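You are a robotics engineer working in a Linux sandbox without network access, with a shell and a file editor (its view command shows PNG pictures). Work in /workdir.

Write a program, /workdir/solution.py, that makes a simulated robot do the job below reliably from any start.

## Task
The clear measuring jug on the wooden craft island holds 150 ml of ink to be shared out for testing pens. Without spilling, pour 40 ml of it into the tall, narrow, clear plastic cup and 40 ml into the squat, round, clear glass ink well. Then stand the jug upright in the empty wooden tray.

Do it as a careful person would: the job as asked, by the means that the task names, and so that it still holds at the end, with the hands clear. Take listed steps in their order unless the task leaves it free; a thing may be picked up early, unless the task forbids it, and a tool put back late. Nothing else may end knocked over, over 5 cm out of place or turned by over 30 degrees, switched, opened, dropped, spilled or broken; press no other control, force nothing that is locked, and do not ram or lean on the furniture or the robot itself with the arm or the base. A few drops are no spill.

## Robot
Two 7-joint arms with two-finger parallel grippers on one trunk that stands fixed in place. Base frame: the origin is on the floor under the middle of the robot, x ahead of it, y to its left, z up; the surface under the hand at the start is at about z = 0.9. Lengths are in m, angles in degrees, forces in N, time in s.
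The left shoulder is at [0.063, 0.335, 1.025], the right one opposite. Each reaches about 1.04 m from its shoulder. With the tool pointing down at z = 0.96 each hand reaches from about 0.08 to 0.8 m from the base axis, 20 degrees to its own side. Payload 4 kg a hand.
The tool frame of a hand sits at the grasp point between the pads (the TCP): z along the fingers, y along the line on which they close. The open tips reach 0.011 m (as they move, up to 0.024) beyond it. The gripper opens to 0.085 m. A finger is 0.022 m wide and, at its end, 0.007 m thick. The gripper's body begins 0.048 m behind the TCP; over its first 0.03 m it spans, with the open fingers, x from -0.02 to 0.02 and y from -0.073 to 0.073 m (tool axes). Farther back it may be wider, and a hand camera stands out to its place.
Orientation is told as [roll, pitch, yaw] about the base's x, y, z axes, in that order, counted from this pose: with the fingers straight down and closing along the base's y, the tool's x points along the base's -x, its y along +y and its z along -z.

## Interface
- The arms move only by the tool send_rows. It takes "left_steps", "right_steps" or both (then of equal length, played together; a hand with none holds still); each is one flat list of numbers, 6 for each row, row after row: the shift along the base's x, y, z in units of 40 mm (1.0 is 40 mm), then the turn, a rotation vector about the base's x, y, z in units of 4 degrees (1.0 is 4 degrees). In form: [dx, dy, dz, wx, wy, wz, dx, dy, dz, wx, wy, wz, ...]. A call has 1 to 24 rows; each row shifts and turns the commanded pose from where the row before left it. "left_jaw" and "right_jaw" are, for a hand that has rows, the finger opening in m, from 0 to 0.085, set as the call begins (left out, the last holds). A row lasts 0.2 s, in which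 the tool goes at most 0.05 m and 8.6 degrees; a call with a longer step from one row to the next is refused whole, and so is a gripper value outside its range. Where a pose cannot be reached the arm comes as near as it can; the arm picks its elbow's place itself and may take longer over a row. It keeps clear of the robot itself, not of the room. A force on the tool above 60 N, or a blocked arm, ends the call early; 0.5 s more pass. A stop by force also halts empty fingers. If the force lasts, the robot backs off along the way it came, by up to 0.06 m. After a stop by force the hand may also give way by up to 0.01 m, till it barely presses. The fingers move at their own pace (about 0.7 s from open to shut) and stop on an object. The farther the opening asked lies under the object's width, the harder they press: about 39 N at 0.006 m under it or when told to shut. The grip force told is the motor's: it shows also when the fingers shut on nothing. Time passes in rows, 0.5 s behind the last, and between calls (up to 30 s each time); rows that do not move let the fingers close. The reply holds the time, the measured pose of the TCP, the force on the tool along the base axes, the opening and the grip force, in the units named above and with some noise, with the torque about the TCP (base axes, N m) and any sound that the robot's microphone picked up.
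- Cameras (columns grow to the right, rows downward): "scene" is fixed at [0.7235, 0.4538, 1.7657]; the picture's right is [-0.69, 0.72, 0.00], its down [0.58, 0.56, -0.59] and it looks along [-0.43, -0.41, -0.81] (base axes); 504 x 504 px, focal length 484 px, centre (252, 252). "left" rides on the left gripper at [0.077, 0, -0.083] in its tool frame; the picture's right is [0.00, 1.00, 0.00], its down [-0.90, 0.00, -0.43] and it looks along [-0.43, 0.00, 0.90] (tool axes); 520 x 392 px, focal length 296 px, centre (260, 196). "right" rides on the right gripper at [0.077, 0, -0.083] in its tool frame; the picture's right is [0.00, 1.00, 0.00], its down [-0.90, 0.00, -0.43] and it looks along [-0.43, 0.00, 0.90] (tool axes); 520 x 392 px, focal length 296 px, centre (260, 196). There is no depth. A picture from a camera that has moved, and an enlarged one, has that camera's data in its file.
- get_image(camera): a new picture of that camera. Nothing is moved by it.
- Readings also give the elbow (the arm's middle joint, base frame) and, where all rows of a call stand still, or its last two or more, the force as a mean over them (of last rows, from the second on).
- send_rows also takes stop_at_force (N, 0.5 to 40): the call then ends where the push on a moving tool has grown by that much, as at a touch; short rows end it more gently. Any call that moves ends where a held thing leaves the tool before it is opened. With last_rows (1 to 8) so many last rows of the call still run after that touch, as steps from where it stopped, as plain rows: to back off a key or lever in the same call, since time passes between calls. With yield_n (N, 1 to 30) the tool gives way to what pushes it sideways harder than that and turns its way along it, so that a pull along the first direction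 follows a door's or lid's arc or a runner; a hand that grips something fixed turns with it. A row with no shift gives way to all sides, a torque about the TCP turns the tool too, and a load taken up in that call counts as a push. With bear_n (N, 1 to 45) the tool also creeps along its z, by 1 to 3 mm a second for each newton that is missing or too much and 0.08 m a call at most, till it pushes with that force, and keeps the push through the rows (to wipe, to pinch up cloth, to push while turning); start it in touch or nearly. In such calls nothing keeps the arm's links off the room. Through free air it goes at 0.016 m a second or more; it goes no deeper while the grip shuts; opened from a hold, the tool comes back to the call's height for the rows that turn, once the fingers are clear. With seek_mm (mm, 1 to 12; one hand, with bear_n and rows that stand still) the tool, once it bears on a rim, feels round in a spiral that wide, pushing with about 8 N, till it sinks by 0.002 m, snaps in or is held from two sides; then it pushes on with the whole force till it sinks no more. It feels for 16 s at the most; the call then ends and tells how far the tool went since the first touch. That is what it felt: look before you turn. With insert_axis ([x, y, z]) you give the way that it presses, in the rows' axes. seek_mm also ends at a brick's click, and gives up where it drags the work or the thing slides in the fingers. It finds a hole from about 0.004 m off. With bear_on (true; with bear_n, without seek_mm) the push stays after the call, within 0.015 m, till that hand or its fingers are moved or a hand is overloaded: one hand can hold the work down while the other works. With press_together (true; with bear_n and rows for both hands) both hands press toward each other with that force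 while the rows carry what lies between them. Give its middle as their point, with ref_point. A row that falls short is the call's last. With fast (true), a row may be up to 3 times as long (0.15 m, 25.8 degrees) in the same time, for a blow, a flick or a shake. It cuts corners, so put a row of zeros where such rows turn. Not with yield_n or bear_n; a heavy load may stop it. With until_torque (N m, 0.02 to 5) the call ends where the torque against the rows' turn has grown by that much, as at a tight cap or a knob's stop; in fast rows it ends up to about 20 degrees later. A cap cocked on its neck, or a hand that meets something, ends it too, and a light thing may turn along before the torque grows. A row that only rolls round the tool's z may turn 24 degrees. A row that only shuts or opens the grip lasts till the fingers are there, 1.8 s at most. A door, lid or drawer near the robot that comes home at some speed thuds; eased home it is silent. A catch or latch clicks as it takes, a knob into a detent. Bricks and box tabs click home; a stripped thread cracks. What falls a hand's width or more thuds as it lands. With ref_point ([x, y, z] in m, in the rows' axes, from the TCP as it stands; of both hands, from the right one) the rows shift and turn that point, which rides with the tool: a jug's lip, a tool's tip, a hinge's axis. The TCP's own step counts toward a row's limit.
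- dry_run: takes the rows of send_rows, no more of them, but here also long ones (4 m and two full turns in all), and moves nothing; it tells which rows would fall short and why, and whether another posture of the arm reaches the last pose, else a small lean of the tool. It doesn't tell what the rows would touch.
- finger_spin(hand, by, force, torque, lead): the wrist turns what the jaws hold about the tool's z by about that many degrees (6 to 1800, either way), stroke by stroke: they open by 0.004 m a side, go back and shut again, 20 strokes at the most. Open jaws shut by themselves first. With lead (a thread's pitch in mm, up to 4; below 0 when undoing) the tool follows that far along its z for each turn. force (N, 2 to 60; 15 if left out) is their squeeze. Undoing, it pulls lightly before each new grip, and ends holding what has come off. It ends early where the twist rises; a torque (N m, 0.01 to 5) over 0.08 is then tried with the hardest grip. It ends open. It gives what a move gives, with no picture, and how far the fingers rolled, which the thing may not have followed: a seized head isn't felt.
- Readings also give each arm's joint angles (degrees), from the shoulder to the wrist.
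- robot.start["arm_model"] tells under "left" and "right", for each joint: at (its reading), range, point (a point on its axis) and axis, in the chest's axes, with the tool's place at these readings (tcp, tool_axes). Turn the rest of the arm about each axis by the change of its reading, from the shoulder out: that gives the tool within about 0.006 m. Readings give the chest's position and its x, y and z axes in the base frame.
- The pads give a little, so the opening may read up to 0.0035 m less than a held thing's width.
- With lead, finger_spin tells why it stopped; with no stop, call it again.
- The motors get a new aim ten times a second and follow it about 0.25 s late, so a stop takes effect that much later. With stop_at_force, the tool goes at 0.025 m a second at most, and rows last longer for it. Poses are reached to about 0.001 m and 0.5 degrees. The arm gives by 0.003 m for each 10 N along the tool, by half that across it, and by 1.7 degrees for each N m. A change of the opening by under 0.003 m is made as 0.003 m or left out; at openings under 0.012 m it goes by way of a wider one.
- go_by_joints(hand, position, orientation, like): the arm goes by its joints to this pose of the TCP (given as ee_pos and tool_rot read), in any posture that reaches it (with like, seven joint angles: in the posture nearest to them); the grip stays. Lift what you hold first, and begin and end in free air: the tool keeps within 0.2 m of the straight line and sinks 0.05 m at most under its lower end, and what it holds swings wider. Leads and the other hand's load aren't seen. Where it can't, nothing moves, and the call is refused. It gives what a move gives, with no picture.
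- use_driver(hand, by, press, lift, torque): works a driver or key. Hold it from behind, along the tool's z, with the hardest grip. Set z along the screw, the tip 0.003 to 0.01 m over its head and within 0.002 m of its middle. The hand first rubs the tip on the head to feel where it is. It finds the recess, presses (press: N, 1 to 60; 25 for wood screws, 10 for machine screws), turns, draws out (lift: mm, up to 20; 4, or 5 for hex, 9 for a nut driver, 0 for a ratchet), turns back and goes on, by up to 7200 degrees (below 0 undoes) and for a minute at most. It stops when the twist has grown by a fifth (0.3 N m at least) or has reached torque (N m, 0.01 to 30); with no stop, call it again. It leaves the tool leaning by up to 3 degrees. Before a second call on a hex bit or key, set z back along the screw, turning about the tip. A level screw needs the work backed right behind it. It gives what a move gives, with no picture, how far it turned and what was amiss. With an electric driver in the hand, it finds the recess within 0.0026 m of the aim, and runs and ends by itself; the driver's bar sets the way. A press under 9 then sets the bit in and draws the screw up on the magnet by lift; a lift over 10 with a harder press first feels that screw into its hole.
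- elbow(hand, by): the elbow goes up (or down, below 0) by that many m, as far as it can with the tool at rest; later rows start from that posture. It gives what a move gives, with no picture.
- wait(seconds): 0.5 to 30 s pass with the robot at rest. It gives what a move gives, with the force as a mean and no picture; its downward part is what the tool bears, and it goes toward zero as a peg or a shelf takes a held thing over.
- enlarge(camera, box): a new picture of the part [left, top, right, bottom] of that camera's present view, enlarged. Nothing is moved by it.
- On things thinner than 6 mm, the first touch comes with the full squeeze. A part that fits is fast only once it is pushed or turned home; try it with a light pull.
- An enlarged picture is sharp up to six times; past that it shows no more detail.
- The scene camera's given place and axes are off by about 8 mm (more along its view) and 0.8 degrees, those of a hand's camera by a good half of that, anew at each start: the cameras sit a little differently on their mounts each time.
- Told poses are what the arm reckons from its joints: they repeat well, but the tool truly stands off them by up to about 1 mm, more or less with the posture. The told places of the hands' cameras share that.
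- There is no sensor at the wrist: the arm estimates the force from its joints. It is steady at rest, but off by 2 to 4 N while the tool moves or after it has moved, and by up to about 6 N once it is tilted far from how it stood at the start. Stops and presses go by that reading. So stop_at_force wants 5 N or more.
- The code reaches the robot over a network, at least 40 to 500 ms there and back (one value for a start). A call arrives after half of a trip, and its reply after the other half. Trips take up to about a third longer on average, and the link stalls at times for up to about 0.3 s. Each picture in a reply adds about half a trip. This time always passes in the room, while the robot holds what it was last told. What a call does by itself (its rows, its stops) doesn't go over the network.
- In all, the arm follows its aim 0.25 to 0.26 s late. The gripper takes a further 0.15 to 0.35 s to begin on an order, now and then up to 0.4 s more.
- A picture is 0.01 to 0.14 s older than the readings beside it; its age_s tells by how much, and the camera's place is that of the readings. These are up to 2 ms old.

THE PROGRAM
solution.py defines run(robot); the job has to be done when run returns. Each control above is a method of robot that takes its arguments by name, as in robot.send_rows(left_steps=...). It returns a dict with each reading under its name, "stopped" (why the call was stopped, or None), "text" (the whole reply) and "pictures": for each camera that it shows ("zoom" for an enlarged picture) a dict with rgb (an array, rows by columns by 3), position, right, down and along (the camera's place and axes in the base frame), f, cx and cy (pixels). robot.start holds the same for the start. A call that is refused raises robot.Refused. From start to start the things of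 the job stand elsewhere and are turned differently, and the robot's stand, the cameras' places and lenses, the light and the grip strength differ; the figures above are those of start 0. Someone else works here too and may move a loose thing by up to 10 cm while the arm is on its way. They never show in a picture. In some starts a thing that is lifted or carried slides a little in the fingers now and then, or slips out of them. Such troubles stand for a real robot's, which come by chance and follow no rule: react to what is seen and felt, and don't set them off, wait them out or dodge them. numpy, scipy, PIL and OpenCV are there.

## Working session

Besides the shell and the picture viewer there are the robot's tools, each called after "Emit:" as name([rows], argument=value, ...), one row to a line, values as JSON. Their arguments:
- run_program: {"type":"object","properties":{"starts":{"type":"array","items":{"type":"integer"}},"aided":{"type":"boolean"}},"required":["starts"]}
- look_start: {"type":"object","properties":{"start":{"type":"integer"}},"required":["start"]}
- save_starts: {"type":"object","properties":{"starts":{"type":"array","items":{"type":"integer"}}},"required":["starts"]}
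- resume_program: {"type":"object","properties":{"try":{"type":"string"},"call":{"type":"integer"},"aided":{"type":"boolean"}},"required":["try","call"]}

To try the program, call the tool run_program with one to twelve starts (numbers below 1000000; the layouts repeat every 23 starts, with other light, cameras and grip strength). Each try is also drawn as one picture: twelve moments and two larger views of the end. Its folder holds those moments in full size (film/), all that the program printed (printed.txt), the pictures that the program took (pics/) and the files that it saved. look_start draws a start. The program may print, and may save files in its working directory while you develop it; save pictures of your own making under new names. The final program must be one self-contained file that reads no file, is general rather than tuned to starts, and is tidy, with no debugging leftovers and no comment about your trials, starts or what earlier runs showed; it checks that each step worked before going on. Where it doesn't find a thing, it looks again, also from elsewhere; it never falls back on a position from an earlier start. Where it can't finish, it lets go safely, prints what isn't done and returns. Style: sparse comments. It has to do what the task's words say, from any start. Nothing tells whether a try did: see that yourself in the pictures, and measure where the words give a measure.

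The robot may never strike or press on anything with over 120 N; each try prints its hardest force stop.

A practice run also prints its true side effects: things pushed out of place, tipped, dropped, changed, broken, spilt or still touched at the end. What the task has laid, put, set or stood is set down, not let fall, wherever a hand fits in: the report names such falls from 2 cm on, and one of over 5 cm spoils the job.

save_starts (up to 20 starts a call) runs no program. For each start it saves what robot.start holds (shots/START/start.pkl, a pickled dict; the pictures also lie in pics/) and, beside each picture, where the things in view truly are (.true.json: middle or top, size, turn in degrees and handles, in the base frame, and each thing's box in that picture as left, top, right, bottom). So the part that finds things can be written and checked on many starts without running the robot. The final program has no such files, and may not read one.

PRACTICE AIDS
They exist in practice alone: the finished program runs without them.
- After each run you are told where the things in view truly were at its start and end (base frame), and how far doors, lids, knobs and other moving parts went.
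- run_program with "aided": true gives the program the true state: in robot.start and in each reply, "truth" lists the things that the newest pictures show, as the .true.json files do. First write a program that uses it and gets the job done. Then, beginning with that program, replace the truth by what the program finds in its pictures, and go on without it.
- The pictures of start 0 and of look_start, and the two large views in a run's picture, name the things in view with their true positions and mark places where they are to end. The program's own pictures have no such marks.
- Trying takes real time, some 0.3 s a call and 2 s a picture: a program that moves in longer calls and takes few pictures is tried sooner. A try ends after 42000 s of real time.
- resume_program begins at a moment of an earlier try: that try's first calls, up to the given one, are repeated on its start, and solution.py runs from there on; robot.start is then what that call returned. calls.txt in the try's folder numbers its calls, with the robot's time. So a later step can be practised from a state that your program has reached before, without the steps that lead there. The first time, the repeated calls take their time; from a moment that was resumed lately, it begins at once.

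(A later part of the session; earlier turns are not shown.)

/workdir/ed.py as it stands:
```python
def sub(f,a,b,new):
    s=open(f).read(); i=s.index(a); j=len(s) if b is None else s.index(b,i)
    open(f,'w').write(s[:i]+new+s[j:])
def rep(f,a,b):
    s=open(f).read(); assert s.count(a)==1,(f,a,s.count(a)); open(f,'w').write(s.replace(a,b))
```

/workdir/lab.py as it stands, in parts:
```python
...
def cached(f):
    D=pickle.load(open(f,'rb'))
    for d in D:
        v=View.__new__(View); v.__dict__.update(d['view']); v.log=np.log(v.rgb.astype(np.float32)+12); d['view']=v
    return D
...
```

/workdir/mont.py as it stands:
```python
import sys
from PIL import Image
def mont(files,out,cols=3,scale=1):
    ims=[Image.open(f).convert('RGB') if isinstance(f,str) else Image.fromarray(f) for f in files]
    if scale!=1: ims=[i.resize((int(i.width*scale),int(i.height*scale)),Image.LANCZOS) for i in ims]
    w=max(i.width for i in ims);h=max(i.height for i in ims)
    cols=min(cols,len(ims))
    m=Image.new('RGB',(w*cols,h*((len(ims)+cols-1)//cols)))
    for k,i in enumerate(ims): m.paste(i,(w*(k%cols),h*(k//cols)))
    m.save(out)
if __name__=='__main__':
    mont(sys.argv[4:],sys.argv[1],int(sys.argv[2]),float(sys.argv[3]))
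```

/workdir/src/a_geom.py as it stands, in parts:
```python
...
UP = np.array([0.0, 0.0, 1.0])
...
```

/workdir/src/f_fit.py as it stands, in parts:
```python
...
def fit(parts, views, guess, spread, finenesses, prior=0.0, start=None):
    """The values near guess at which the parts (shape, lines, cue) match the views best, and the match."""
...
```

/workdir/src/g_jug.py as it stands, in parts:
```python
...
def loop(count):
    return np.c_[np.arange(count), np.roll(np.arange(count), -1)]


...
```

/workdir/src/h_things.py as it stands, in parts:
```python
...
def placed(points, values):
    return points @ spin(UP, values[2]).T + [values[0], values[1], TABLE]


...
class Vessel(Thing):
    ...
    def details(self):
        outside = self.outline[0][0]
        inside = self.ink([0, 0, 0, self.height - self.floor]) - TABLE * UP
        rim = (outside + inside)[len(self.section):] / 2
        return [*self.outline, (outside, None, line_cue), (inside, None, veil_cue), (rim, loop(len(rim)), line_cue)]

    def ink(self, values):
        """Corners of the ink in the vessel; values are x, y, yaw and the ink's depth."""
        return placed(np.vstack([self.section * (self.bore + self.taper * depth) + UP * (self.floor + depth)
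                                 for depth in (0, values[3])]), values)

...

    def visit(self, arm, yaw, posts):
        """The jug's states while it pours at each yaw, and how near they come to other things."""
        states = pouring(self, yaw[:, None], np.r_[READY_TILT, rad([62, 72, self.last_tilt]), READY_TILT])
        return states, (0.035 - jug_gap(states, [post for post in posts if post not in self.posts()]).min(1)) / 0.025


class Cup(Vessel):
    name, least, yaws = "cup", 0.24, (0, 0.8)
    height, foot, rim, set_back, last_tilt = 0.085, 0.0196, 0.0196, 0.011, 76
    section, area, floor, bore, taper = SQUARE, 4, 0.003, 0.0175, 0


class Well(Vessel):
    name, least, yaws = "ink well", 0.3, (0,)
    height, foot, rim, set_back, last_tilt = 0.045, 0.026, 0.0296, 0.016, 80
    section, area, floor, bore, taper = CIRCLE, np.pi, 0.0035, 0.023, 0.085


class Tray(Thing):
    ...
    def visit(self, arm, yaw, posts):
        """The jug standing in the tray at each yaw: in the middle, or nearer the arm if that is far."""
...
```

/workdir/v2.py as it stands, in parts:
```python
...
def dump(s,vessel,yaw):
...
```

```bash
cd /workdir && cat dev.py devjob.py v2.py lab.py ed.py py.sh; cat tmp/g10.py
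```

```text
import pickle as _pk, time as _time
class Logged:
    def __init__(s,robot):
        s._r=robot; s.start=robot.start; s.Refused=robot.Refused; s.log=[('start',{},robot.start)]; s.tag=''; s.t0=_time.time()
    def __getattr__(s,n):
        f=getattr(s._r,n)
        def g(**k):
            t=_time.time(); r=f(**k); r['_real']=_time.time()-t; s.log.append((n+':'+str(s.tag),k,r)); return r
        return g
    def save(s): _pk.dump(s.log,open('log.pkl','wb'))
import os, traceback
NAMES={'jug':'measuring jug','cup':'pen cup','ink well':'ink well','tray':'finished work tray'}
def _tv(T,th):
    t=T.get(NAMES[th.name])
    if t is None: return None
    y=rad(t['yaw']); c=np.array(t['centre'])-(.0135*heading(y) if th.name=='jug' else 0); return np.r_[c[:2],y]
def _err(x,T,th):
    tv=_tv(T,th)
    if x is None or tv is None: return '-'
    d=x-tv; per={'jug':360,'cup':90,'ink well':1e-9,'tray':180}[th.name]
    return '%.0f,%.0f,%.0f'%(d[0]*1000,d[1]*1000,(np.degrees(d[2])+per/2)%per-per/2)
def true_hold(T,tool):
    t=T['measuring jug']; c=np.array(t['centre']); h=np.array(t['handles'][0]); return c,h,t['tilt']
class Dev(Job):
    def truth(s):
        T={}
        for e in s.robot.log:
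            for t in e[2].get('truth',[]): T[t['name']]=t
        return T
    def note(s,kind,*a):
        T=s.truth(); t=s.body.state['time_s']; r=s.robot
        rec=dict(hand=s.hand,hold=None if s.hold is None else (s.hold.p,s.hold.R),state=s.state,amount=s.jug.amount,mounts={h:m.copy() for h,m in s.mounts.items()},
                 values={th.name:th.values for th in s.things},bias=float(1e4*s.doser.belief@s.doser.heads/s.doser.belief.sum()),slide=s.slide,grasped=None if s.grasped is None else (s.grasped.p,s.grasped.R),vamount={th.name:th.amount for th in (s.cup,s.well)})
        if kind in('search','confirm'): txt='%s %s m%.2f'%(a[0].name[-4:],_err(a[1],T,a[0]),a[2]); rec.update(name=a[0].name,x=a[1])
        elif kind=='hold':
            p,R=s.body.pose(s.hand); A=R@a[0].R.T; c=p+A@(np.array([.0135,0,.0725])-a[0].p); j=T.get('measuring jug')
            txt='p%s V%.0f m%.2f tilt %.1f'%(((a[0].p-GRIP)*1000).round().astype(int),a[1],a[2],np.degrees(np.arccos(A[2,2])))
            if j: txt+='/%d e%s'%(j['tilt'],((c-j['centre'])*1000).round().astype(int))
            txt+=' w%.1f'%(1000*s.body.state[s.hand+'_grip_width']); rec.update(new=(a[0].p,a[0].R),V=a[1],match=a[2])
        elif kind=='dose': txt='%.2f V%.0f was %.1f now %.1f m%.2f b%.0f'%(np.degrees(a[1]),s.jug.amount,a[0].amount,a[2],a[4],rec['bias']); rec.update(name=a[0].name,top=a[1],was=a[0].amount,now=a[2],match=a[4])
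        elif kind=='leg': txt='%s %s r%d c%.1f'%(a[0].name[-4:],a[1],a[2].reach,a[2].cost)
        else: txt=' '.join(str(x.round(4) if hasattr(x,'round') else x)[:50] for x in a)
        r.log.append(('note:'+kind,rec,{})); s.out.write('%.0f %s %s\n'%(t,kind,txt)); s.out.flush()
def run(robot):
    r=Logged(robot); n=int(os.getcwd().split('start')[-1]); 
    if 'vary' in globals(): vary(n)
    j=Dev(r); j.out=open('notes.txt','w')
    try: j.work(); print('done',round(j.cup.amount,1),round(j.well.amount,1))
    except Exception: print(traceback.format_exc().strip().split("\n")[-1][-150:]); j.out.write(traceback.format_exc())
    finally: print(j.body.state['time_s'],'real',round(_time.time()-r.t0)); r.save()
class Stop(Exception): pass
def dump(s,vessel,yaw):
    arm=s.body.arms[s.hand]; other=OTHER[s.hand]
    s.move([s.state+.09*LIFT],.02); s.body.stow(other,s.posts()); s0=s.state; best=None
    for a in np.arange(16)*np.pi/8:
      for r in (.1,.16,.22):
        for dy in (0,.6,-.6):
            s1=s0+np.r_[r*heading(a),dy,0]; s1[2]=TABLE+.17
            path=np.vstack([np.linspace(s0,s1,14),[s1+np.r_[0,0,0,0,t] for t in rad(np.linspace(0,70,24))]])
            land=s1[:3]-.02*heading(s1[3]); room=min(np.linalg.norm((land-v.place)[:2]) for v in (s.cup,s.well))
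            if room<.1 or land[0]<.3: continue
            q,w=follow(arm,s.body.joints(s.hand)[None],s.hold[None],path[None],[])
            if best is None or w[0]+.1*abs(dy)-min(room,.15)<best[0]: best=(w[0]+.1*abs(dy)-min(room,.15),path)
    s.note('dump',best[0]); path=best[1]
    p,R=s.hold.tool(path); s.body.rows(s.hand,zip(p,R)); s.robot.wait(seconds=4)
    s.body.rows(s.hand,[(p[-1]+UP*z,R[-1]) for z in (.03,0,.03,0,.03,0)]); s.robot.wait(seconds=1); s.look(s.hand); s.note('dumped',s.body.state['text'][:0])
    raise Stop('dumped')
def fill2(s,vessel,leg):
    other, yaw = OTHER[s.hand], leg.end[3]
    view = s.watch(leg); middle = vessel.place + 0.5 * vessel.height * UP
    s.confirm(vessel, [s.zoom(other, view, middle, 0.06)])
    s.move([pouring(vessel, yaw, READY_TILT) + 0.025 * LIFT], 0.02); s.check_hold(view)
    s.move([pouring(vessel, yaw, READY_TILT)])
    for k in range(DOSES):
        s.check_hold(view)
        top = s.doser.choose(s.jug.amount, 21)
        s.move(pouring(vessel, yaw, dose_tilts(top)))
        for w in (1,1.5,3,4) if vessel is s.cup else (1,3):
            s.robot.wait(seconds=w)
            amount, values, match = vessel.read(s.zoom(other, view, middle, 0.06)); s.note("dose", vessel, top, amount, values, match)
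        poured=max(amount-vessel.amount,0); s.doser.learn(s.jug.amount, top, poured); s.jug.amount-=poured; vessel.amount+=poured
    s.check_hold(view)
    dump(s,vessel,yaw)
def vary(n):
    global DOSES
    k=n-253; DOSES=[0,1,0,2,0,2,1,2,1,2,2,2][k]; Dev.fill=fill2
    init=Dev.__init__
    def __init__(s,r):
        init(s,r); s.goals=[s.well] if k>=8 else [s.cup]
    Dev.__init__=__init__
import glob,pickle,time,os,sys
for f in sorted(glob.glob('/workdir/src/*.py')): exec(compile(open(f).read(),f,'exec'))
from mont import mont
np.set_printoptions(linewidth=200,suppress=True,precision=3)
def load(run):
    L=pickle.load(open(run+'/log.pkl','rb')); M={h:np.zeros(6) for h in OTHER}; V=[]; T={}; st=L[0][2]
    for tag,k,r in L:
        if 'left_ee_pos' in r: st=r
        for t in r.get('truth',[]): T[t['name']]=t
        for c,p in r.get('pictures',{}).items():
            h=k['camera'] if c=='zoom' else c
            if h=='scene': continue
            v=View(p,M[h]); v.tag=tag.split(':')[-1]; v.hand=h; v.zoom=c=='zoom'; v.truth=dict(T); v.state=st; V.append(v)
    if os.path.exists(run+'/mount.pkl'):
        for h,m in pickle.load(open(run+'/mount.pkl','rb')).items(): M[h][:]=m
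    return V,M
def survey(V): return [v for v in V if not v.zoom and v.tag in('start','s0','s1','s2')]
def jugtruth(T):
    j=T['measuring jug']; yaw=rad(j['yaw']); J=np.array(j['centre'])-.0135*heading(yaw); J[2]=TABLE; return J,yaw
RUNS=sorted(glob.glob('runs/011_*'))
def draw(v,P,lines=None,im=None,col=(255,0,0),k=2,dots=False):
    if im is None: im=cv2.resize(v.rgb,None,fx=k,fy=k,interpolation=cv2.INTER_CUBIC)
    a,b,s,_=trace(v,P,lines); u=v.project(P); u=u[a]*(1-s)+u[b]*s
    for p in (v.project(P) if dots else u[::2]): cv2.circle(im,tuple(np.clip(((p+.5)*k-.5)*16,-1e6,1e6).astype(int).tolist()),16,col,-1,cv2.LINE_AA,4)
    return im
def plane(v,origin,ax,ay,w,h,res=.00025):
    g=origin+np.arange(0,w,res)[None,:,None]*ax+np.arange(0,h,res)[:,None,None]*ay
    return sample(v.rgb,v.project(g))
NAMES={'jug':'measuring jug','cup':'pen cup','ink well':'ink well','tray':'finished work tray'}
def true_values(T,th):
    if th.name=='jug': J,y=jugtruth(T); return np.r_[J[:2],y]
    t=T[NAMES[th.name]]; return np.r_[t['centre'][:2],rad(t['yaw'])]
def err(x,T,th):
    if x is None: return 'none'
    d=x-true_values(T,th); per={'jug':360,'cup':90,'ink well':1e-9,'tray':180}[th.name]
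    return '%5.1f %5.1f %4.0f'%(d[0]*1000,d[1]*1000,(np.degrees(d[2])+per/2)%per-per/2)
def events(run):
    """notes with the views taken since the previous note"""
    L=pickle.load(open(run+'/log.pkl','rb')); M={h:np.zeros(6) for h in OTHER}; T={}; st=L[0][2]; out=[]; V=[]; ALL=[]
    for tag,k,r in L:
        if tag.startswith('note'):
            for h in M: M[h][:]=k['mounts'][h]
            e=type('E',(),{})(); e.__dict__.update(k); e.kind=tag[5:]; e.views=V; e.all=list(ALL); e.truth=dict(T); e.st=st; e.run=run; e.start=L[0][2]; V=[]
            if e.hand:
                e.tool=(np.array(st[e.hand+'_ee_pos']),Rotation.from_euler('xyz',st[e.hand+'_tool_rot'],degrees=True).as_matrix()@TOOL_ZERO); e.H=Hold(*e.hold)
            out.append(e); continue
        if 'left_ee_pos' in r: st=r
        for t in r.get('truth',[]): T[t['name']]=t
        for c,p in r.get('pictures',{}).items():
            h=k['camera'] if c=='zoom' else c
            if h=='scene': continue
            v=View(p,M[h]); v.hand=h; v.zoom=c=='zoom'; V.append(v); ALL.append(v)
    return out
def drawjug(v,tool,h,a,k=1):
    A=tool[1]@h.R.T; im=None
    for cc,l,_ in JUG_LINES+[(ink_in_jug(A[2],a),None,0)]: im=draw(v,tool[0]+(cc-h.p)@A.T,l,im,k=k,col=(0,255,0))
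    return im
def nominal(e):
    k=int(e.H.R[0,1]*HOLDS.R[0,0,1]<0); n=int(e.run.split('start')[-1]); p=GRIP.copy()
    if '012_' in e.run: p[2]=.118 if n%2 else .127
    return Hold(p,HOLDS.R[k])
def holderr(e,h):
    p,R=e.tool; A=R@h.R.T; j=e.truth['measuring jug']
    c=p+A@(np.array([.0135,0,.0725])-h.p)-j['centre']; g=p+A@(np.array([.0935,0,.08])-h.p)-j['handles'][0]
    return np.r_[c@A*1000,g@A*1000,np.degrees(np.arccos(A[2,2]))-j['tilt']]
def truehold(e):
    h0=nominal(e)
    def H(x): B=Rotation.from_rotvec(-x[3:]).as_matrix(); return Hold(h0.p-B@x[:3],B@h0.R)
    r=least_squares(lambda x:np.r_[holderr(e,H(x)),x[:3]*[200,500,30],x[3:]*3],np.zeros(6)); return H(r.x),np.r_[r.x[:3]*1000,np.degrees(r.x[3:])]
def cached(f):
    D=pickle.load(open(f,'rb'))
    for d in D:
        v=View.__new__(View); v.__dict__.update(d['view']); v.log=np.log(v.rgb.astype(np.float32)+12); d['view']=v
    return D
def upright(v,place,im=None,w=.07,h=.1,res=.00027,z0=-.015):
    a=unit((place-v.eye)*[1,1,0]); r=np.cross(a,UP); d=unit(place+.02*UP-v.eye); u=np.cross(r,d)
    g=place+(np.arange(0,w,res)-w/2)[None,:,None]*r+(np.arange(0,h,res)[::-1]+z0-.005)[:,None,None]*u
    return sample(v.rgb if im is None else im,v.project(g))
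def sub(f,a,b,new):
    s=open(f).read(); i=s.index(a); j=len(s) if b is None else s.index(b,i)
    open(f,'w').write(s[:i]+new+s[j:])
def rep(f,a,b):
    s=open(f).read(); assert s.count(a)==1,(f,a,s.count(a)); open(f,'w').write(s.replace(a,b))
#!/bin/bash
cd /workdir; OMP_NUM_THREADS=1 OPENBLAS_NUM_THREADS=1 PYTHONPATH=/workdir:$PYTHONPATH exec python3 "$@"
exec(open('tmp/g9.py').read().split('def shape')[0])
CALM={('230',1),('231',1),('232',1),('233',1),('235',1),('235',2),('236',2),('237',2),('238',2),('239',2),('240',1),('240',2),('241',2),('258',1),('260',1)}
seen={}
for d in D: seen.setdefault((d['run'],d.get('top',d['now'])),d)
D=list(seen.values()); cnt={}
for d in D: d['k']=cnt.get(d['run'],0); cnt[d['run']]=d['k']+1; d['calm']=(d['run'],d['k']) in CALM
D=[d for d in D if d['run']!='259']
def shape(x): return placed(np.vstack([SQUARE*x[4]+UP*z for z in (.003,.003+x[3])]),x)
det=[(lambda x,c=c: placed(c,x),l,q) for c,l,q in Cup().details]
def one(d):
    v=d['view']; ink=[(shape,None,cue)]; sp=np.array([.0015,.0015,.04,.003,.0005])
    parts=ink*2+[det[0],det[1],det[3]]
    F=[fit(parts,[v],[*d['values'],z,.0169],sp,(.002,.001),.002) for z in np.arange(.003,.06,.006)]
    x,m=fit(parts,[v],max(F,key=lambda i:i[1])[0],sp/2,(.0008,.0005,.0003))
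    out=[]
    for w in (.0161,.0173):
        y,mm=fit(ink,[v],[*x[:4],w],[.0003,.0003,.01,.001,1e-6],(.0006,.0004),.01); out+=[y[3]*1e3,mm]
    return x,m,out
if __name__=='__main__':
    with mp.Pool(2) as p: R=p.map(one,D)
    for d,(x,m,o) in sorted(zip(D,R),key=lambda t:t[0]['calm']):
        v=d['view']; a=unit((x[:2]-v.eye[:2])); e=(x[:2]-true_values(d['truth'],Cup())[:2])*1000
        print(d['run'],d['k'],'calm' if d['calm'] else '    ',d.get('ml') or '  ','%.1f/%.1f m%.2f shift %4.1f | %.1f %.1f  dm %.2f'%(x[3]*1e3,x[4]*1e3,m,e@a,o[0],o[2],o[3]-o[1]))
```

```bash
cd /workdir && cat tmp/g9.py; ./py.sh tmp/g10.py; ls runs | tail -40
```

```text
from lab import *
import multiprocessing as mp
D=[d for d in cached('tmp/doses013.pkl')+cached('tmp/doses014.pkl') if d['kind']=='dose' and d['name']=='cup']
def cue(p):
    v=np.clip(inkiness(p),-.2,.3)-.15*p[...,1]
    glint=np.clip((p.min(-1)-4.9)/.3,0,1)
    return soft(-slope(v*(1-glint)+glint*-.45),.2)
def shape(x): return placed(np.vstack([SQUARE*x[4]+UP*z for z in (.003,.003+x[3])]),x)
def one(d):
    v=d['view']; parts=[(shape,None,cue)]; sp=np.array([.0015,.0015,.04,.003,.0005])
    F=[fit(parts,[v],[*d['values'],z,.0169],sp,(.002,.001),.004) for z in np.arange(.003,.06,.006)]
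    x,m=fit(parts,[v],max(F,key=lambda i:i[1])[0],sp/2,(.0008,.0005))
    return x,m
if __name__=='__main__':
    with mp.Pool(2) as p: R=p.map(one,D)
    ims=[]; seen={}
    for d,(x,m) in zip(D,R): seen.setdefault((d['run'],d.get('top',d['now'])),[]).append((d,x,m))
    for k,l in seen.items():
        d,x,m=l[0]; v=d['view']; a=unit((x[:2]-v.eye[:2])); e=(x-d['values'][[0,1,2,2,2]])[:2]*1000
        print(d['run'],'old %.1f'%d['now'],d.get('ml') or '',' '.join('%.1f/%.1f'%(y[3]*1e3,y[4]*1e3) for _,y,_ in l),'m%.2f shift %.1f'%(m,e@a))
        im=draw(v,shape(x),None,None,(0,255,0),1); im=upright(v,np.r_[d['values'][:2],TABLE],im,w=.06,h=.08,res=.0003).copy(); cv2.putText(im,'%s %.1f/%.1f'%(d['run'],x[3]*1e3,x[4]*1e3),(2,14),0,.5,(255,255,255),1); ims.append(im)
    mont(ims,'tmp/m.png',10,1)
230 0         11.7/20.1 m0.16 shift  1.6 | 14.2 13.5  dm -0.00
231 0         15.6/16.1 m0.23 shift -0.0 | 15.6 14.4  dm -0.13
232 0         23.1/15.9 m0.22 shift  1.0 | 23.0 22.0  dm -0.18
233 0         22.3/16.1 m0.23 shift  3.5 | 22.2 21.4  dm -0.17
234 0         22.5/15.8 m0.19 shift  3.1 | 22.3 21.5  dm -0.19
234 1         36.2/16.1 m0.18 shift  3.3 | 36.2 35.5  dm -0.19
235 0         15.1/15.8 m0.18 shift  0.1 | 14.7 13.9  dm -0.11
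236 0         14.5/15.8 m0.16 shift -0.6 | 14.0 13.2  dm -0.12
236 1         28.3/16.1 m0.18 shift -0.2 | 28.3 27.3  dm -0.14
237 0         12.8/15.9 m0.19 shift  1.1 | 12.6 11.8  dm -0.16
237 1         31.0/17.1 m0.21 shift  0.5 | 31.8 30.9  dm 0.08
238 0         9.5/16.2 m0.20 shift  0.5 | 9.5 8.3  dm -0.09
238 1         24.0/16.3 m0.21 shift  0.6 | 24.3 23.0  dm -0.11
239 0         10.8/16.2 m0.18 shift -1.1 | 10.8 10.0  dm -0.13
239 1         24.6/16.4 m0.19 shift -1.0 | 24.8 24.0  dm -0.11
240 0         8.6/16.2 m0.23 shift  1.3 | 8.6 7.4  dm -0.10
241 0         14.6/16.1 m0.17 shift -2.1 | 14.8 13.9  dm -0.12
241 1         28.2/16.6 m0.15 shift -0.4 | 28.5 27.7  dm -0.01
254 0      16 13.5/15.9 m0.22 shift  0.5 | 13.2 12.3  dm -0.16
256 0         13.1/15.7 m0.17 shift -0.9 | 12.6 11.9  dm -0.13
256 1      31 26.7/15.9 m0.19 shift -0.8 | 26.6 25.8  dm -0.15
258 0         6.6/15.9 m0.19 shift  1.9 | 6.5 5.4  dm -0.11
260 0         7.3/16.2 m0.20 shift -0.1 | 7.3 6.5  dm -0.12
230 1 calm    31.1/18.0 m0.20 shift  1.4 | 32.2 31.7  dm 0.16
231 1 calm    34.2/17.3 m0.25 shift -0.8 | 35.3 34.2  dm 0.19
232 1 calm    40.6/17.0 m0.22 shift  0.4 | 41.4 40.4  dm 0.09
233 1 calm    39.4/18.0 m0.23 shift  2.4 | 40.6 40.1  dm 0.15
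235 1 calm    31.2/17.0 m0.20 shift -0.8 | 32.1 30.9  dm 0.09
235 2 calm    37.8/17.6 m0.20 shift -1.4 | 38.9 38.0  dm 0.15
236 2 calm    38.7/17.2 m0.21 shift -0.3 | 39.6 38.7  dm 0.16
237 2 calm    34.5/17.7 m0.17 shift  0.6 | 35.4 34.8  dm 0.14
238 2 calm    37.3/17.3 m0.23 shift -0.3 | 38.4 37.2  dm 0.19
239 2 calm    36.3/17.3 m0.22 shift -2.1 | 37.2 36.3  dm 0.20
240 1 calm    23.2/17.6 m0.25 shift  0.8 | 24.4 23.4  dm 0.17
240 2 calm    41.8/18.1 m0.20 shift -0.0 | 43.1 42.5  dm 0.10
241 2 calm    39.1/17.3 m0.22 shift  0.1 | 40.0 39.1  dm 0.15
258 1 calm 22 20.3/17.4 m0.21 shift  1.4 | 21.4 20.4  dm 0.12
260 1 calm 24 23.0/17.0 m0.23 shift -0.9 | 23.7 22.8  dm 0.14
011_start27
011_start28
011_start29
011_start32
011_start33
011_start34
011_start36
011_start41
012_start46
012_start47
012_start48
012_start49
012_start50
012_start51
012_start53
012_start56
013_start230
013_start231
013_start232
013_start233
013_start234
013_start235
013_start236
013_start237
013_start238
013_start239
013_start240
013_start241
014_start253
014_start254
014_start255
014_start256
014_start257
014_start258
014_start259
014_start260
014_start261
014_start262
014_start263
014_start264
```

```bash
cd /workdir && for r in runs/013_start23[0-9] runs/013_start24*; do echo == $r; grep -E "dose|leg" $r/notes.txt | cut -c1-70; done 2>/dev/null | head -170
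```

```text
== runs/013_start230
98 leg cup left r3 c2.0
152 leg cup left r3 c1.0
173 leg cup left r3 c1.9
205 dose 71.80 V147 was 0.0 now 14.3 m0.21 b100
214 dose 73.60 V133 was 14.3 now 39.5 m0.27 b112
214 leg well left r2 c0.6
237 dose 75.30 V108 was 0.0 now 23.4 m0.43 b109
246 dose 76.55 V84 was 23.4 now 39.9 m0.44 b108
246 leg tray left r1 c0.0
== runs/013_start231
31 leg cup left r3 c3.6
69 leg cup left r3 c3.5
97 dose 71.75 V148 was 0.0 now 15.2 m0.24 b100
106 dose 73.50 V133 was 15.2 now 41.1 m0.34 b111
106 leg well left r2 c2.5
137 dose 75.25 V107 was 0.0 now 25.6 m0.39 b107
149 dose 76.15 V81 was 25.6 now 36.9 m0.36 b102
158 dose 75.85 V70 was 36.9 now 40.6 m0.37 b107
158 leg tray left r1 c1.4
== runs/013_start232
39 leg cup left r2 c0.5
68 leg cup left r2 c0.5
121 leg cup left r2 c0.3
182 leg cup left r2 c0.3
226 leg cup left r2 c0.3
264 leg cup left r2 c0.3
298 leg cup left r2 c0.3
331 leg cup left r2 c0.3
375 leg cup left r2 c0.3
425 leg cup left r2 c0.3
466 leg cup left r2 c0.3
504 leg cup left r2 c0.3
544 leg cup left r2 c0.3
584 leg cup left r2 c0.3
622 leg cup left r2 c0.3
650 leg cup left r2 c0.3
674 dose 72.95 V131 was 0.0 now 25.2 m0.27 b100
683 dose 73.85 V106 was 25.2 now 45.9 m0.37 b97
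683 leg well left r1 c0.3
    self.carry(leg, goal.hover)
    self.make_way(self.hand, leg.postures)
== runs/013_start233
40 leg cup left r1 c0.0
69 leg cup left r1 c0.0
94 dose 71.75 V148 was 0.0 now 23.8 m0.25 b100
103 dose 72.70 V125 was 23.8 now 49.6 m0.38 b99
103 leg spot left r1 c0.1
142 leg well right r2 c1.3
162 leg well right r2 c1.3
196 dose 74.85 V99 was 0.0 now 17.0 m0.41 b89
206 dose 77.00 V82 was 17.0 now 35.1 m0.40 b99
215 dose 76.60 V64 was 35.1 now 42.2 m0.40 b105
215 leg tray right r1 c0.0
== runs/013_start234
41 leg cup left r3 c1.8
70 leg cup left r3 c1.2
99 dose 72.55 V137 was 0.0 now 24.1 m0.21 b100
109 dose 73.50 V113 was 24.1 now 41.6 m0.20 b98
109 leg well left r2 c0.1
138 dose 75.60 V95 was 0.0 now 23.1 m0.38 b96
148 dose 77.00 V72 was 23.1 now 38.8 m0.38 b96
148 leg tray left r1 c0.1
== runs/013_start235
39 leg cup left r2 c1.2
65 leg cup left r2 c1.4
94 dose 71.90 V146 was 0.0 now 14.1 m0.26 b100
103 dose 73.70 V132 was 14.1 now 35.7 m0.32 b113
112 dose 73.30 V110 was 35.7 now 45.9 m0.35 b114
112 leg well left r1 c0.7
138 dose 75.85 V100 was 0.0 now 19.2 m0.42 b107
148 dose 77.65 V81 was 19.2 now 40.8 m0.39 b113
148 leg spot left r1 c0.2
185 leg tray right r1 c0.1
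210 leg tray right r1 c0.1
== runs/013_start236
41 leg cup left r3 c2.4
77 leg cup left r3 c1.6
104 dose 71.45 V152 was 0.0 now 12.5 m0.26 b100
114 dose 73.20 V140 was 12.5 now 30.1 m0.23 b114
124 dose 73.55 V122 was 30.1 now 46.4 m0.35 b120
124 leg well left r2 c1.6
154 dose 75.65 V106 was 0.0 now 19.6 m0.43 b112
164 dose 77.40 V86 was 19.6 now 36.3 m0.41 b117
174 dose 76.90 V69 was 36.3 now 43.3 m0.40 b121
174 leg tray left r1 c0.4
== runs/013_start237
50 leg cup left r3 c2.4
78 leg cup left r3 c2.6
104 dose 71.00 V159 was 0.0 now 11.8 m0.18 b100
114 dose 72.75 V147 was 11.8 now 37.1 m0.27 b115
123 dose 72.15 V122 was 37.1 now 43.4 m0.31 b112
123 leg well left r2 c1.5
151 dose 74.60 V116 was 0.0 now 19.5 m0.41 b108
160 dose 76.20 V96 was 19.5 now 36.1 m0.40 b112
169 dose 75.80 V80 was 36.1 now 41.8 m0.41 b117
169 leg tray left r1 c0.4
== runs/013_start238
79 leg cup left r3 c0.4
104 leg cup left r3 c0.4
130 dose 71.45 V153 was 0.0 now 8.0 m0.29 b100
141 dose 73.35 V145 was 8.0 now 26.2 m0.26 b122
152 dose 74.10 V126 was 26.2 now 44.3 m0.37 b127
152 leg well left r2 c0.2
185 dose 76.05 V108 was 0.0 now 21.8 m0.41 b122
196 dose 77.50 V86 was 21.8 now 37.6 m0.42 b123
196 leg tray left r1 c0.2
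== runs/013_start239
30 leg cup left r3 c3.6
54 leg cup left r3 c3.7
84 dose 71.10 V158 was 0.0 now 10.4 m0.24 b100
93 dose 72.85 V147 was 10.4 now 27.8 m0.25 b117
102 dose 73.45 V130 was 27.8 now 43.8 m0.38 b123
102 leg well left r2 c1.7
131 dose 75.40 V114 was 0.0 now 27.4 m0.39 b118
140 dose 76.05 V86 was 27.4 now 41.7 m0.39 b111
140 leg spot left r1 c0.0
184 leg tray right r1 c0.1
204 leg tray right r1 c0.1
== runs/013_start240
40 leg cup right r3 c3.3
79 leg cup right r3 c3.3
117 dose 70.80 V162 was 0.0 now 7.8 m0.29 b100
126 dose 72.65 V154 was 7.8 now 28.9 m0.36 b121
136 dose 73.10 V133 was 28.9 now 48.4 m0.31 b123
136 leg well right r2 c0.4
173 dose 75.20 V114 was 0.0 now 16.2 m0.46 b115
184 dose 77.20 V98 was 16.2 now 39.3 m0.41 b125
184 leg tray right r1 c0.1
226 leg tray right r1 c0.0
== runs/013_start241
43 leg cup right r3 c2.6
85 leg cup right r3 c2.7
118 dose 71.35 V154 was 0.0 now 16.4 m0.22 b100
129 dose 73.05 V138 was 16.4 now 13.8 m0.21 b109
141 dose 73.25 V138 was 16.4 now 47.9 m0.30 b113
141 leg well right r2 c0.2
172 dose 75.00 V106 was 0.0 now 17.1 m0.37 b102
183 dose 76.95 V89 was 17.1 now 34.0 m0.39 b110
194 dose 76.75 V72 was 34.0 now 41.6 m0.36 b117
194 leg tray right r1 c0.0
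```

```bash
cd /workdir && python3 - <<'E'
from ed import *
f='src/h_things.py'
sub(f,'    def ink(self, values):','    def visit(self, arm, yaw, posts):','''    def ink(self, values, standoff=0.0):
        """Corners of the ink in the vessel; values are x, y, yaw and the ink's depth."""
        return placed(np.vstack([self.section * (self.bore + self.taper * depth - standoff) + UP * (self.floor + depth)
                                 for depth in (0, values[3])]), values)

    def read(self, view):
        """The amount of ink in the vessel, the vessel's values, and how well the ink and the walls match."""
        def ink(standoff):
            return [(lambda values: self.ink(values, standoff), None, ink_cue)]

        walls = [(lambda values, corners=corners: placed(corners, values), lines, cue) for corners, lines, cue in self.details]
        parts, spread = ink(0) + ink(0.0012) + walls[:3], np.array([0.0015, 0.0015, 0.04, 0.003])
        found = [fit(parts, [view], [*self.values, depth], spread, (0.002, 0.001), prior=0.002)
                 for depth in np.arange(0.003, self.height - 0.008, 0.006)]
        values = fit(parts, [view], max(found, key=lambda item: item[1])[0], spread / 2, (0.0008, 0.0005, 0.0003))[0]
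        found = [(*fit(ink(standoff), [view], values, [0.0003, 0.0003, 0.01, 0.001], (0.0006, 0.0004), 0.01), meniscus)
                 for standoff, meniscus in self.forms]
        values, match, meniscus = max(found, key=lambda item: item[1])
        depth = max(values[3] - meniscus, 0)
        return 1e6 * self.area * (self.bore + self.taper * depth / 2) ** 2 * depth, values[:3], match

''')
rep(f,"return [*self.outline, (outside, None, line_cue), (inside, None, veil_cue), (rim, loop(len(rim)), line_cue)]","return [*self.outline, (outside, None, line_cue), (rim, loop(len(rim)), line_cue), (inside, None, veil_cue)]")
rep(f,"SQUARE, 4, 0.003, 0.0175, 0\n","SQUARE, 4, 0.003, 0.0173, 0\n    forms = [(0, 0.0024), (0.0012, 0.0003)]\n")
rep(f,"CIRCLE, np.pi, 0.0035, 0.023, 0.085\n","CIRCLE, np.pi, 0.0035, 0.023, 0.085\n    forms = [(0, 0.0013), (0.0012, 0.0)]\n")
E
cat > tmp/h1.py <<'E'
from lab import *
import multiprocessing as mp
D=[d for d in cached('tmp/doses013.pkl')+cached('tmp/doses014.pkl') if d['kind']=='dose']
seen={}
for d in D: seen.setdefault((d['run'],d['name'],d.get('top',d['now'])),d)
D=list(seen.values())
def one(d):
    th=Cup() if d['name']=='cup' else Well(); th.values=d['values']; t=time.process_time(); r=th.read(d['view']); t=time.process_time()-t
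    o=[]
    for f in list(th.forms):
        th.forms=[f]; a,_,m=th.read(d['view']); o+=[a,m]
    return r,o,t
if __name__=='__main__':
    print(D[0].keys())
    with mp.Pool(2) as p: R=p.map(one,D)
    for d,((a,x,m),o,t) in sorted(zip(D,R),key=lambda t:t[0]['name']):
        print(d['run'],d['name'][-4:],'true',d.get('ml') or '--','old %.1f new %.1f m%.2f | %.1f %.2f  %.1f %.2f t%.1f'%(d['now'],a,m,*o,t),(1e3*(x[:2]-d['values'][:2])).round(1))
    pickle.dump([(d['run'],d['name'],d['now'],r[0][0],r[0][2],d.get('ml')) for d,r in zip(D,R)],open('tmp/reread.pkl','wb'))
E
./py.sh tmp/h1.py
```

```text
dict_keys(['run', 'kind', 'name', 'view', 'values', 'now', 'truth', 'state'])
230 cup true -- old 14.3 new 16.8 m0.21 | 13.4 0.09  16.8 0.21 t1.0 [-0.1 -0. ]
230 cup true -- old 39.5 new 35.6 m0.24 | 35.6 0.24  39.2 0.11 t1.0 [ 0.3 -1.8]
231 cup true -- old 15.2 new 18.0 m0.28 | 14.3 0.16  18.0 0.28 t1.0 [-0.  0.]
231 cup true -- old 41.1 new 38.4 m0.32 | 38.4 0.32  42.2 0.16 t1.0 [ 0.5 -0.9]
232 cup true -- old 25.2 new 27.0 m0.29 | 23.6 0.14  27.0 0.29 t1.1 [ 0.3 -0.3]
232 cup true -- old 45.9 new 45.9 m0.29 | 45.9 0.29  49.1 0.21 t1.0 [-0.4  0.3]
233 cup true -- old 23.8 new 26.1 m0.30 | 22.7 0.14  26.1 0.30 t1.0 [-0.4  0.9]
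233 cup true -- old 49.6 new 46.1 m0.29 | 46.1 0.29  49.4 0.17 t1.0 [ 0.7 -1.6]
234 cup true -- old 24.1 new 26.1 m0.28 | 22.8 0.10  26.1 0.28 t1.1 [-0.2  1.1]
234 cup true -- old 41.6 new 42.8 m0.27 | 39.5 0.09  42.8 0.27 t1.0 [-0.3  1.1]
235 cup true -- old 14.1 new 17.2 m0.25 | 13.7 0.16  17.2 0.25 t1.1 [-0.1  0.2]
235 cup true -- old 35.7 new 34.7 m0.27 | 34.7 0.27  38.5 0.24 t1.1 [ 0.5 -1. ]
235 cup true -- old 45.9 new 43.1 m0.31 | 43.1 0.31  46.7 0.21 t1.0 [ 0.9 -1.7]
236 cup true -- old 12.5 new 15.0 m0.27 | 11.2 0.20  15.0 0.27 t1.0 [-0.4  0.4]
236 cup true -- old 30.1 new 32.1 m0.28 | 28.4 0.19  32.1 0.28 t1.0 [-0.7  0.5]
236 cup true -- old 46.4 new 43.6 m0.33 | 43.6 0.33  47.2 0.20 t1.0 [ 0.2 -0.7]
237 cup true -- old 11.8 new 14.5 m0.24 | 10.9 0.09  14.5 0.24 t1.0 [1.5 0.9]
237 cup true -- old 37.1 new 34.1 m0.26 | 34.1 0.26  37.9 0.18 t1.1 [1.8 0.1]
237 cup true -- old 43.4 new 39.5 m0.20 | 39.5 0.20  42.4 0.11 t1.0 [ 1.7 -0.5]
238 cup true -- old 8.0 new 10.9 m0.29 | 7.0 0.21  10.9 0.29 t1.0 [-0.2  0.7]
238 cup true -- old 26.2 new 28.6 m0.28 | 24.8 0.18  28.6 0.28 t1.1 [-0.1  0.5]
238 cup true -- old 44.3 new 41.8 m0.35 | 41.8 0.35  45.7 0.16 t1.0 [ 0.3 -0.1]
239 cup true -- old 10.4 new 12.7 m0.28 | 9.0 0.15  12.7 0.28 t1.1 [0.3 0.3]
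239 cup true -- old 27.8 new 29.5 m0.29 | 26.0 0.19  29.5 0.29 t1.1 [0.3 0.2]
239 cup true -- old 43.8 new 40.8 m0.37 | 40.8 0.37  44.3 0.19 t1.0 [ 0.6 -0.7]
240 cup true -- old 7.8 new 9.8 m0.31 | 6.0 0.23  9.8 0.31 t1.0 [-4.1  0.7]
240 cup true -- old 28.9 new 25.4 m0.34 | 25.4 0.34  29.0 0.18 t0.9 [-4.7  1.2]
240 cup true -- old 48.4 new 47.5 m0.13 | 47.5 0.13  50.8 0.10 t1.0 [-4.9  0.8]
241 cup true -- old 16.4 new 14.9 m0.29 | 11.8 0.07  14.9 0.29 t1.0 [-0.1 -0.9]
241 cup true -- old 13.8 new 32.2 m0.22 | 29.3 0.06  32.2 0.22 t1.0 [-0.  -0.8]
241 cup true -- old 47.9 new 44.1 m0.30 | 44.1 0.30  47.6 0.15 t1.0 [ 0.8 -0.2]
254 cup true 16 old 12.4 new 15.3 m0.34 | 11.6 0.20  15.3 0.34 t1.0 [-0.6  1.4]
256 cup true -- old 11.5 new 14.4 m0.26 | 10.8 0.15  14.4 0.26 t1.0 [-0.7  0.9]
256 cup true 31 old 29.2 new 31.2 m0.30 | 27.8 0.16  31.2 0.30 t1.0 [-0.7  0.8]
258 cup true -- old 3.7 new 7.0 m0.26 | 3.5 0.15  7.0 0.26 t1.0 [0.  0.8]
258 cup true 22 old 24.6 new 22.0 m0.26 | 22.0 0.26  25.6 0.19 t1.1 [ 0.3 -0.3]
259 cup true 6 old 9.4 new 22.8 m0.08 | 19.9 0.03  22.8 0.08 t1.1 [ 0.  -0.3]
260 cup true -- old 6.1 new 8.3 m0.28 | 4.9 0.17  8.3 0.28 t1.0 [-0.   0.8]
260 cup true 24 old 27.4 new 24.6 m0.33 | 24.6 0.33  28.2 0.22 t1.0 [ 0.3 -0. ]
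230 well true -- old 23.4 new 21.3 m0.40 | 21.3 0.40  25.3 0.36 t0.5 [-0.1  0.3]
230 well true -- old 39.9 new 37.9 m0.41 | 37.9 0.41  42.1 0.36 t0.5 [-0.2  0.5]
231 well true -- old 25.6 new 24.2 m0.36 | 24.2 0.36  28.5 0.33 t0.6 [-0.  -0.3]
231 well true -- old 36.9 new 35.1 m0.34 | 35.1 0.34  39.5 0.30 t0.6 [-0.  -0.4]
231 well true -- old 40.6 new 39.6 m0.34 | 39.6 0.34  43.9 0.29 t0.5 [-0.1 -0.4]
233 well true -- old 17.0 new 15.5 m0.38 | 15.5 0.38  19.5 0.34 t0.6 [ 0.3 -0.4]
233 well true -- old 35.1 new 33.1 m0.36 | 33.1 0.36  37.3 0.35 t0.6 [ 0.3 -0.2]
233 well true -- old 42.2 new 40.0 m0.37 | 40.0 0.37  44.3 0.33 t0.6 [ 0.4 -0.3]
234 well true -- old 23.1 new 21.4 m0.37 | 21.4 0.37  25.6 0.31 t0.6 [-0.2  0.1]
234 well true -- old 38.8 new 36.7 m0.36 | 36.7 0.36  41.2 0.29 t0.6 [-0.3  0.1]
235 well true -- old 19.2 new 17.9 m0.40 | 17.9 0.40  21.8 0.36 t0.5 [0.1 1.3]
235 well true -- old 40.8 new 39.0 m0.37 | 39.0 0.37  43.3 0.34 t0.5 [0.1 1.4]
236 well true -- old 19.6 new 17.5 m0.41 | 17.5 0.41  22.0 0.34 t0.5 [-0.1  0.1]
236 well true -- old 36.3 new 34.0 m0.39 | 34.0 0.39  38.3 0.31 t0.5 [-0.2  0.2]
236 well true -- old 43.3 new 40.7 m0.38 | 40.7 0.38  45.1 0.29 t0.6 [-0.4  0.2]
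237 well true -- old 19.5 new 17.6 m0.39 | 17.6 0.39  22.0 0.33 t0.6 [-0.  0.]
237 well true -- old 36.1 new 33.9 m0.39 | 33.9 0.39  38.3 0.31 t0.5 [-0.   0.2]
237 well true -- old 41.8 new 39.6 m0.40 | 39.6 0.40  44.4 0.32 t0.6 [0.1 0.1]
238 well true -- old 21.8 new 19.7 m0.39 | 19.7 0.39  23.9 0.30 t0.6 [-0.  0.]
238 well true -- old 37.6 new 35.4 m0.40 | 35.4 0.40  40.2 0.31 t0.6 [0. 0.]
239 well true -- old 27.4 new 25.1 m0.36 | 25.1 0.36  29.1 0.25 t0.6 [-0.2  0.5]
239 well true -- old 41.7 new 39.0 m0.36 | 39.0 0.36  43.2 0.24 t0.5 [-0.3  0.5]
240 well true -- old 16.2 new 14.0 m0.46 | 14.0 0.46  18.2 0.34 t0.6 [ 0.1 -0.1]
240 well true -- old 39.3 new 37.2 m0.41 | 37.2 0.41  41.7 0.27 t0.6 [ 0.1 -0.2]
241 well true -- old 17.1 new 15.2 m0.37 | 15.2 0.37  19.0 0.30 t0.5 [-0.1 -0.8]
241 well true -- old 34.0 new 32.1 m0.37 | 32.1 0.37  36.2 0.32 t0.5 [-0.2 -0.7]
241 well true -- old 41.6 new 39.5 m0.34 | 39.5 0.34  43.6 0.31 t0.6 [-0.3 -0.5]
261 well true 13 old 15.4 new 13.9 m0.43 | 13.9 0.43  18.0 0.38 t0.5 [ 0.2 -0. ]
262 well true -- old 13.7 new 12.1 m0.40 | 12.1 0.40  16.3 0.35 t0.5 [ 0.2 -0.2]
262 well true 30 old 31.5 new 29.8 m0.41 | 29.8 0.41  34.2 0.35 t0.6 [ 0.1 -0.2]
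263 well true -- old 10.1 new 9.3 m0.44 | 9.3 0.44  13.3 0.41 t0.6 [ 0.3 -0.7]
263 well true -- old 23.6 new 22.5 m0.45 | 22.5 0.45  26.6 0.40 t0.6 [ 0.2 -0.7]
264 well true -- old 9.2 new 7.8 m0.41 | 7.8 0.41  11.8 0.37 t0.6 [-0.1 -0.4]
264 well true 19 old 22.2 new 20.6 m0.40 | 20.6 0.40  24.7 0.39 t0.6 [-0.1 -0.6]
```

```bash
cd /workdir && sed -i 's/forms = \[(0, 0.0013), (0.0012, 0.0)\]/forms = [(0, 0.0017)]/' src/h_things.py && cat runs/013_start240/notes.txt; ls runs/013_start240; cat runs/014_start263/notes.txt | cut -c1-150
```

```text
40 search jug 4,2,-3 m0.15
40 search tray -1,-3,-0 m0.47
40 search well -1,-0,-0 m0.43
40 search cup -0,-1,0 m0.31
40 leg cup right r3 c3.3
71 confirm jug 3,-1,-2 m0.15
79 leg cup right r3 c3.3
103 confirm cup 3,-0,-9 m0.24
105 hold p[ 0  0 -2] V162 m0.16 tilt 51.4/51 e[-2 -1  1] w49.2
110 confirm cup 5,-2,-8 m0.24
110 hold p[ 0  1 -2] V152 m0.17 tilt 50.3/50 e[-1 -1  2] w49.2
117 dose 70.80 V162 was 0.0 now 7.8 m0.29 b100
117 hold p[ 0  0 -2] V142 m0.17 tilt 50.8/50 e[-1 -1  2] w49.2
126 dose 72.65 V154 was 7.8 now 28.9 m0.36 b121
126 hold p[ 0  0 -2] V127 m0.18 tilt 51.1/50 e[-1  0  2] w49.2
136 dose 73.10 V133 was 28.9 now 48.4 m0.31 b123
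136 leg well right r2 c0.4
157 confirm well 1,2,-0 m0.37
159 hold p[1 2 7] V93 m0.11 tilt 51.5/52 e[ 0  1 -2] w48.4
165 confirm well 1,2,-0 m0.37
165 hold p[1 1 5] V104 m0.10 tilt 50.7/50 e[0 0 0] w48.4
173 dose 75.20 V114 was 0.0 now 16.2 m0.46 b115
173 hold p[1 2 8] V79 m0.10 tilt 48.9/50 e[ 0  1 -1] w48.4
184 dose 77.20 V98 was 16.2 now 39.3 m0.41 b125
184 leg tray right r1 c0.1
191 confirm tray -2,-3,-0 m0.18
226 search tray 1,2,0 m0.42
226 leg tray right r1 c0.0
229 confirm tray -3,4,0 m0.23
229 hold p[1 3 2] V75 m0.15 tilt 1.0/1 e[0 0 4] w48.4
237 touch stopped in row 8 (right hand): the force on the to 0.0012
242 confirm jug 3,0,2 m0.16
calls.txt
film
film.png
log.pkl
notes.txt
pics
printed.txt
solution.py
39 search jug 1,2,77 m0.38
56 search jug 6,2,-5 m0.13
56 search tray -1,0,-0 m0.56
56 search well -0,-0,0 m0.42
56 search cup -0,-0,-3 m0.30
56 leg well left r1 c0.3
74 confirm jug 3,-0,-3 m0.14
82 leg well left r1 c0.3
93 confirm well -1,1,-0 m0.19
95 hold p[ 0 -2 22] V147 m0.14 tilt 51.9/52 e[0 0 0] w46.7
100 hold p[ 2  1 20] V150 m0.16 tilt 51.4/51 e[0 2 1] w46.7
108 dose 71.00 V147 was 0.0 now 10.1 m0.47 b100
108 dose 71.00 V147 was 0.0 now 10.0 m0.48 b100
108 hold p[ 2 -1 19] V138 m0.16 tilt 50.1/49 e[1 0 1] w46.7
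121 dose 72.70 V137 was 10.0 now 23.6 m0.46 b106
121 dose 72.70 V137 was 10.0 now 23.6 m0.47 b106
121 hold p[ 2 -1 20] V123 m0.15 tilt 50.1/49 e[0 1 2] w46.7
134 dump -0.09
Traceback (most recent call last):
  File "solution.py", line 1450, in run
    try: j.work(); print('done',round(j.cup.amount,1),round(j.well.amount,1))
         ~~~~~~^^
  File "solution.py", line 1391, in work
    self.step()
    ~~~~~~~~~^^
  File "solution.py", line 1381, in step
    self.fill(goal, leg)
    ~~~~~~~~~^^^^^^^^^^^
  File "solution.py", line 1485, in fill2
    dump(s,vessel,yaw)
    ~~~~^^^^^^^^^^^^^^
  File "solution.py", line 1468, in dump
    s.body.rows(s.hand,[(p[-1]+UP*z,R[-1]) for z in (.03,0,.03,0,.03,0)]); s.robot.wait(seconds=1); s.look(s.hand); s.note('dumped',s.body.state['text
    ~~~~~~~~~~~^^^^^^^^^^^^^^^^^^^^^^^^^^^^^^^^^^^^^^^^^^^^^^^^^^^^^^^^^^
  File "solution.py", line 374, in rows
    self.state = self.robot.send_rows(**{hand + "_steps": np.ravel(steps[k:k + 24]).tolist()}, **options)
                 ~~~~~~~~~~~~~~~~~~~~^^^^^^^^^^^^^^^^^^^^^^^^^^^^^^^^^^^^^^^^^^^^^^^^^^^^^^^^^^^^^^^^^^^^
  File "solution.py", line 1410, in g
    t=_time.time(); r=f(**k); r['_real']=_time.time()-t; s.log.append((n+':'+str(s.tag),k,r)); return r
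                      ~^^^^^
Refused: row 1 steps farther than a row can; nothing moved
```

```bash
cd /workdir && for r in runs/013_* runs/014_*; do echo -n "${r:14} "; grep -E "(search|confirm) (cup|well)" $r/notes.txt | awk '{printf "%s%s %s %s | ", substr($2,1,1),substr($3,1,1),$4,$5}' | cut -c1-200; echo; done
```

```text
230 sw 1,-1,-0 m0.39 | sc -0,-1,0 m0.31 | cc -1,3,1 m0.23 | cc -1,3,1 m0.24 | cw -1,1,-0 m0.20 | cw -1,1,-0 m0.20 | 

231 sw 1,-1,0 m0.42 | sc 2,1,0 m0.32 | cc -2,-1,-2 m0.25 | cc -2,-1,-2 m0.22 | cw -2,1,0 m0.27 | cw -2,1,0 m0.26 | 

232 sw -0,-2,0 m0.42 | sc 1,-1,-1 m0.27 | cc -2,8,3 m0.15 | cc -3,8,4 m0.13 | sc -0,1,-3 m0.24 | cc -1,7,1 m0.14 | sc -0,1,-5 m0.26 | cc -1,8,1 m0.14 | sc -0,1,-5 m0.26 | cc -1,8,2 m0.14 | sc -0,1,-5 m0.2

233 sw 0,2,-0 m0.42 | sc -1,-1,2 m0.36 | cc -2,2,2 m0.26 | cc -2,2,2 m0.24 | cw -1,0,-0 m0.35 | cw -1,0,0 m0.35 | 

234 sw -0,-0,0 m0.41 | sc -1,1,1 m0.34 | cc -2,1,0 m0.26 | cc -2,1,-0 m0.25 | cw -2,3,0 m0.30 | cw -2,3,0 m0.29 | 

235 sw 1,-1,-0 m0.41 | sc 0,-1,1 m0.37 | cc -1,-1,-2 m0.30 | cc -1,-0,-2 m0.29 | cw -1,-1,-0 m0.30 | cw -1,-1,0 m0.29 | 

236 sw -0,1,-0 m0.38 | sc -0,0,-2 m0.36 | cc -1,-0,0 m0.26 | cc -1,-0,0 m0.26 | cw -2,0,0 m0.31 | cw -2,0,0 m0.31 | 

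237 sw -0,1,-0 m0.42 | sc -1,2,4 m0.31 | cc -1,-0,6 m0.22 | cc -2,0,6 m0.21 | cw -0,1,0 m0.29 | cw -0,1,0 m0.30 | 

238 sw 6,-488,-0 m0.22 | sc 0,1,-2 m0.33 | sw 1,1,0 m0.38 | cc -1,1,0 m0.24 | cc -1,-1,-2 m0.22 | cw -1,0,0 m0.29 | cw -1,0,0 m0.29 | 

239 sw -2,4,0 m0.40 | sc 0,3,0 m0.35 | cc 0,-1,1 m0.25 | cc 0,-1,1 m0.25 | cw 1,-1,-0 m0.29 | cw 1,-1,-0 m0.29 | 

240 sw -1,-0,-0 m0.43 | sc -0,-1,0 m0.31 | cc 3,-0,-9 m0.24 | cc 5,-2,-8 m0.24 | cw 1,2,-0 m0.37 | cw 1,2,-0 m0.37 | 

241 sw -1,0,-0 m0.41 | sc -2,2,1 m0.32 | cc -1,1,-2 m0.22 | cc -1,0,-2 m0.23 | cw -1,-1,-0 m0.29 | cw -1,-0,-0 m0.27 | 

253 sw -0,-1,0 m0.41 | sc -1,1,1 m0.34 | cc 1,2,1 m0.15 | 

254 sw -1,1,0 m0.41 | sc 1,-0,3 m0.38 | cc -1,-1,-3 m0.20 | 

255 sw 1,0,-0 m0.42 | sc 1,-0,-2 m0.31 | cc 0,-1,-1 m0.24 | 

256 sw 0,-2,-0 m0.42 | sc 1,0,2 m0.34 | cc 0,-2,3 m0.16 | 

257 sw 1,-0,-0 m0.41 | sc -1,1,1 m0.37 | cc 0,-0,-1 m0.17 | 

258 sw 1,-1,0 m0.41 | sc 1,-0,2 m0.34 | cc -2,0,-3 m0.15 | 

259 sw 0,0,-0 m0.37 | sc 0,1,-1 m0.34 | cc 0,-0,0 m0.17 | 

260 sw 1,1,-0 m0.43 | sc 0,1,4 m0.34 | cc 1,-1,0 m0.18 | 

261 sw 1,-2,0 m0.37 | sc 0,-2,-2 m0.29 | cw -2,3,-0 m0.17 | 

262 sw -0,-1,-0 m0.41 | sc -1,0,-0 m0.36 | cw -1,2,0 m0.18 | 

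263 sw -0,-0,0 m0.42 | sc -0,-0,-3 m0.30 | cw -1,1,-0 m0.19 | 

264 sw 2,0,0 m0.41 | sc -0,0,0 m0.39 | cw -1,2,-0 m0.17 | 
```

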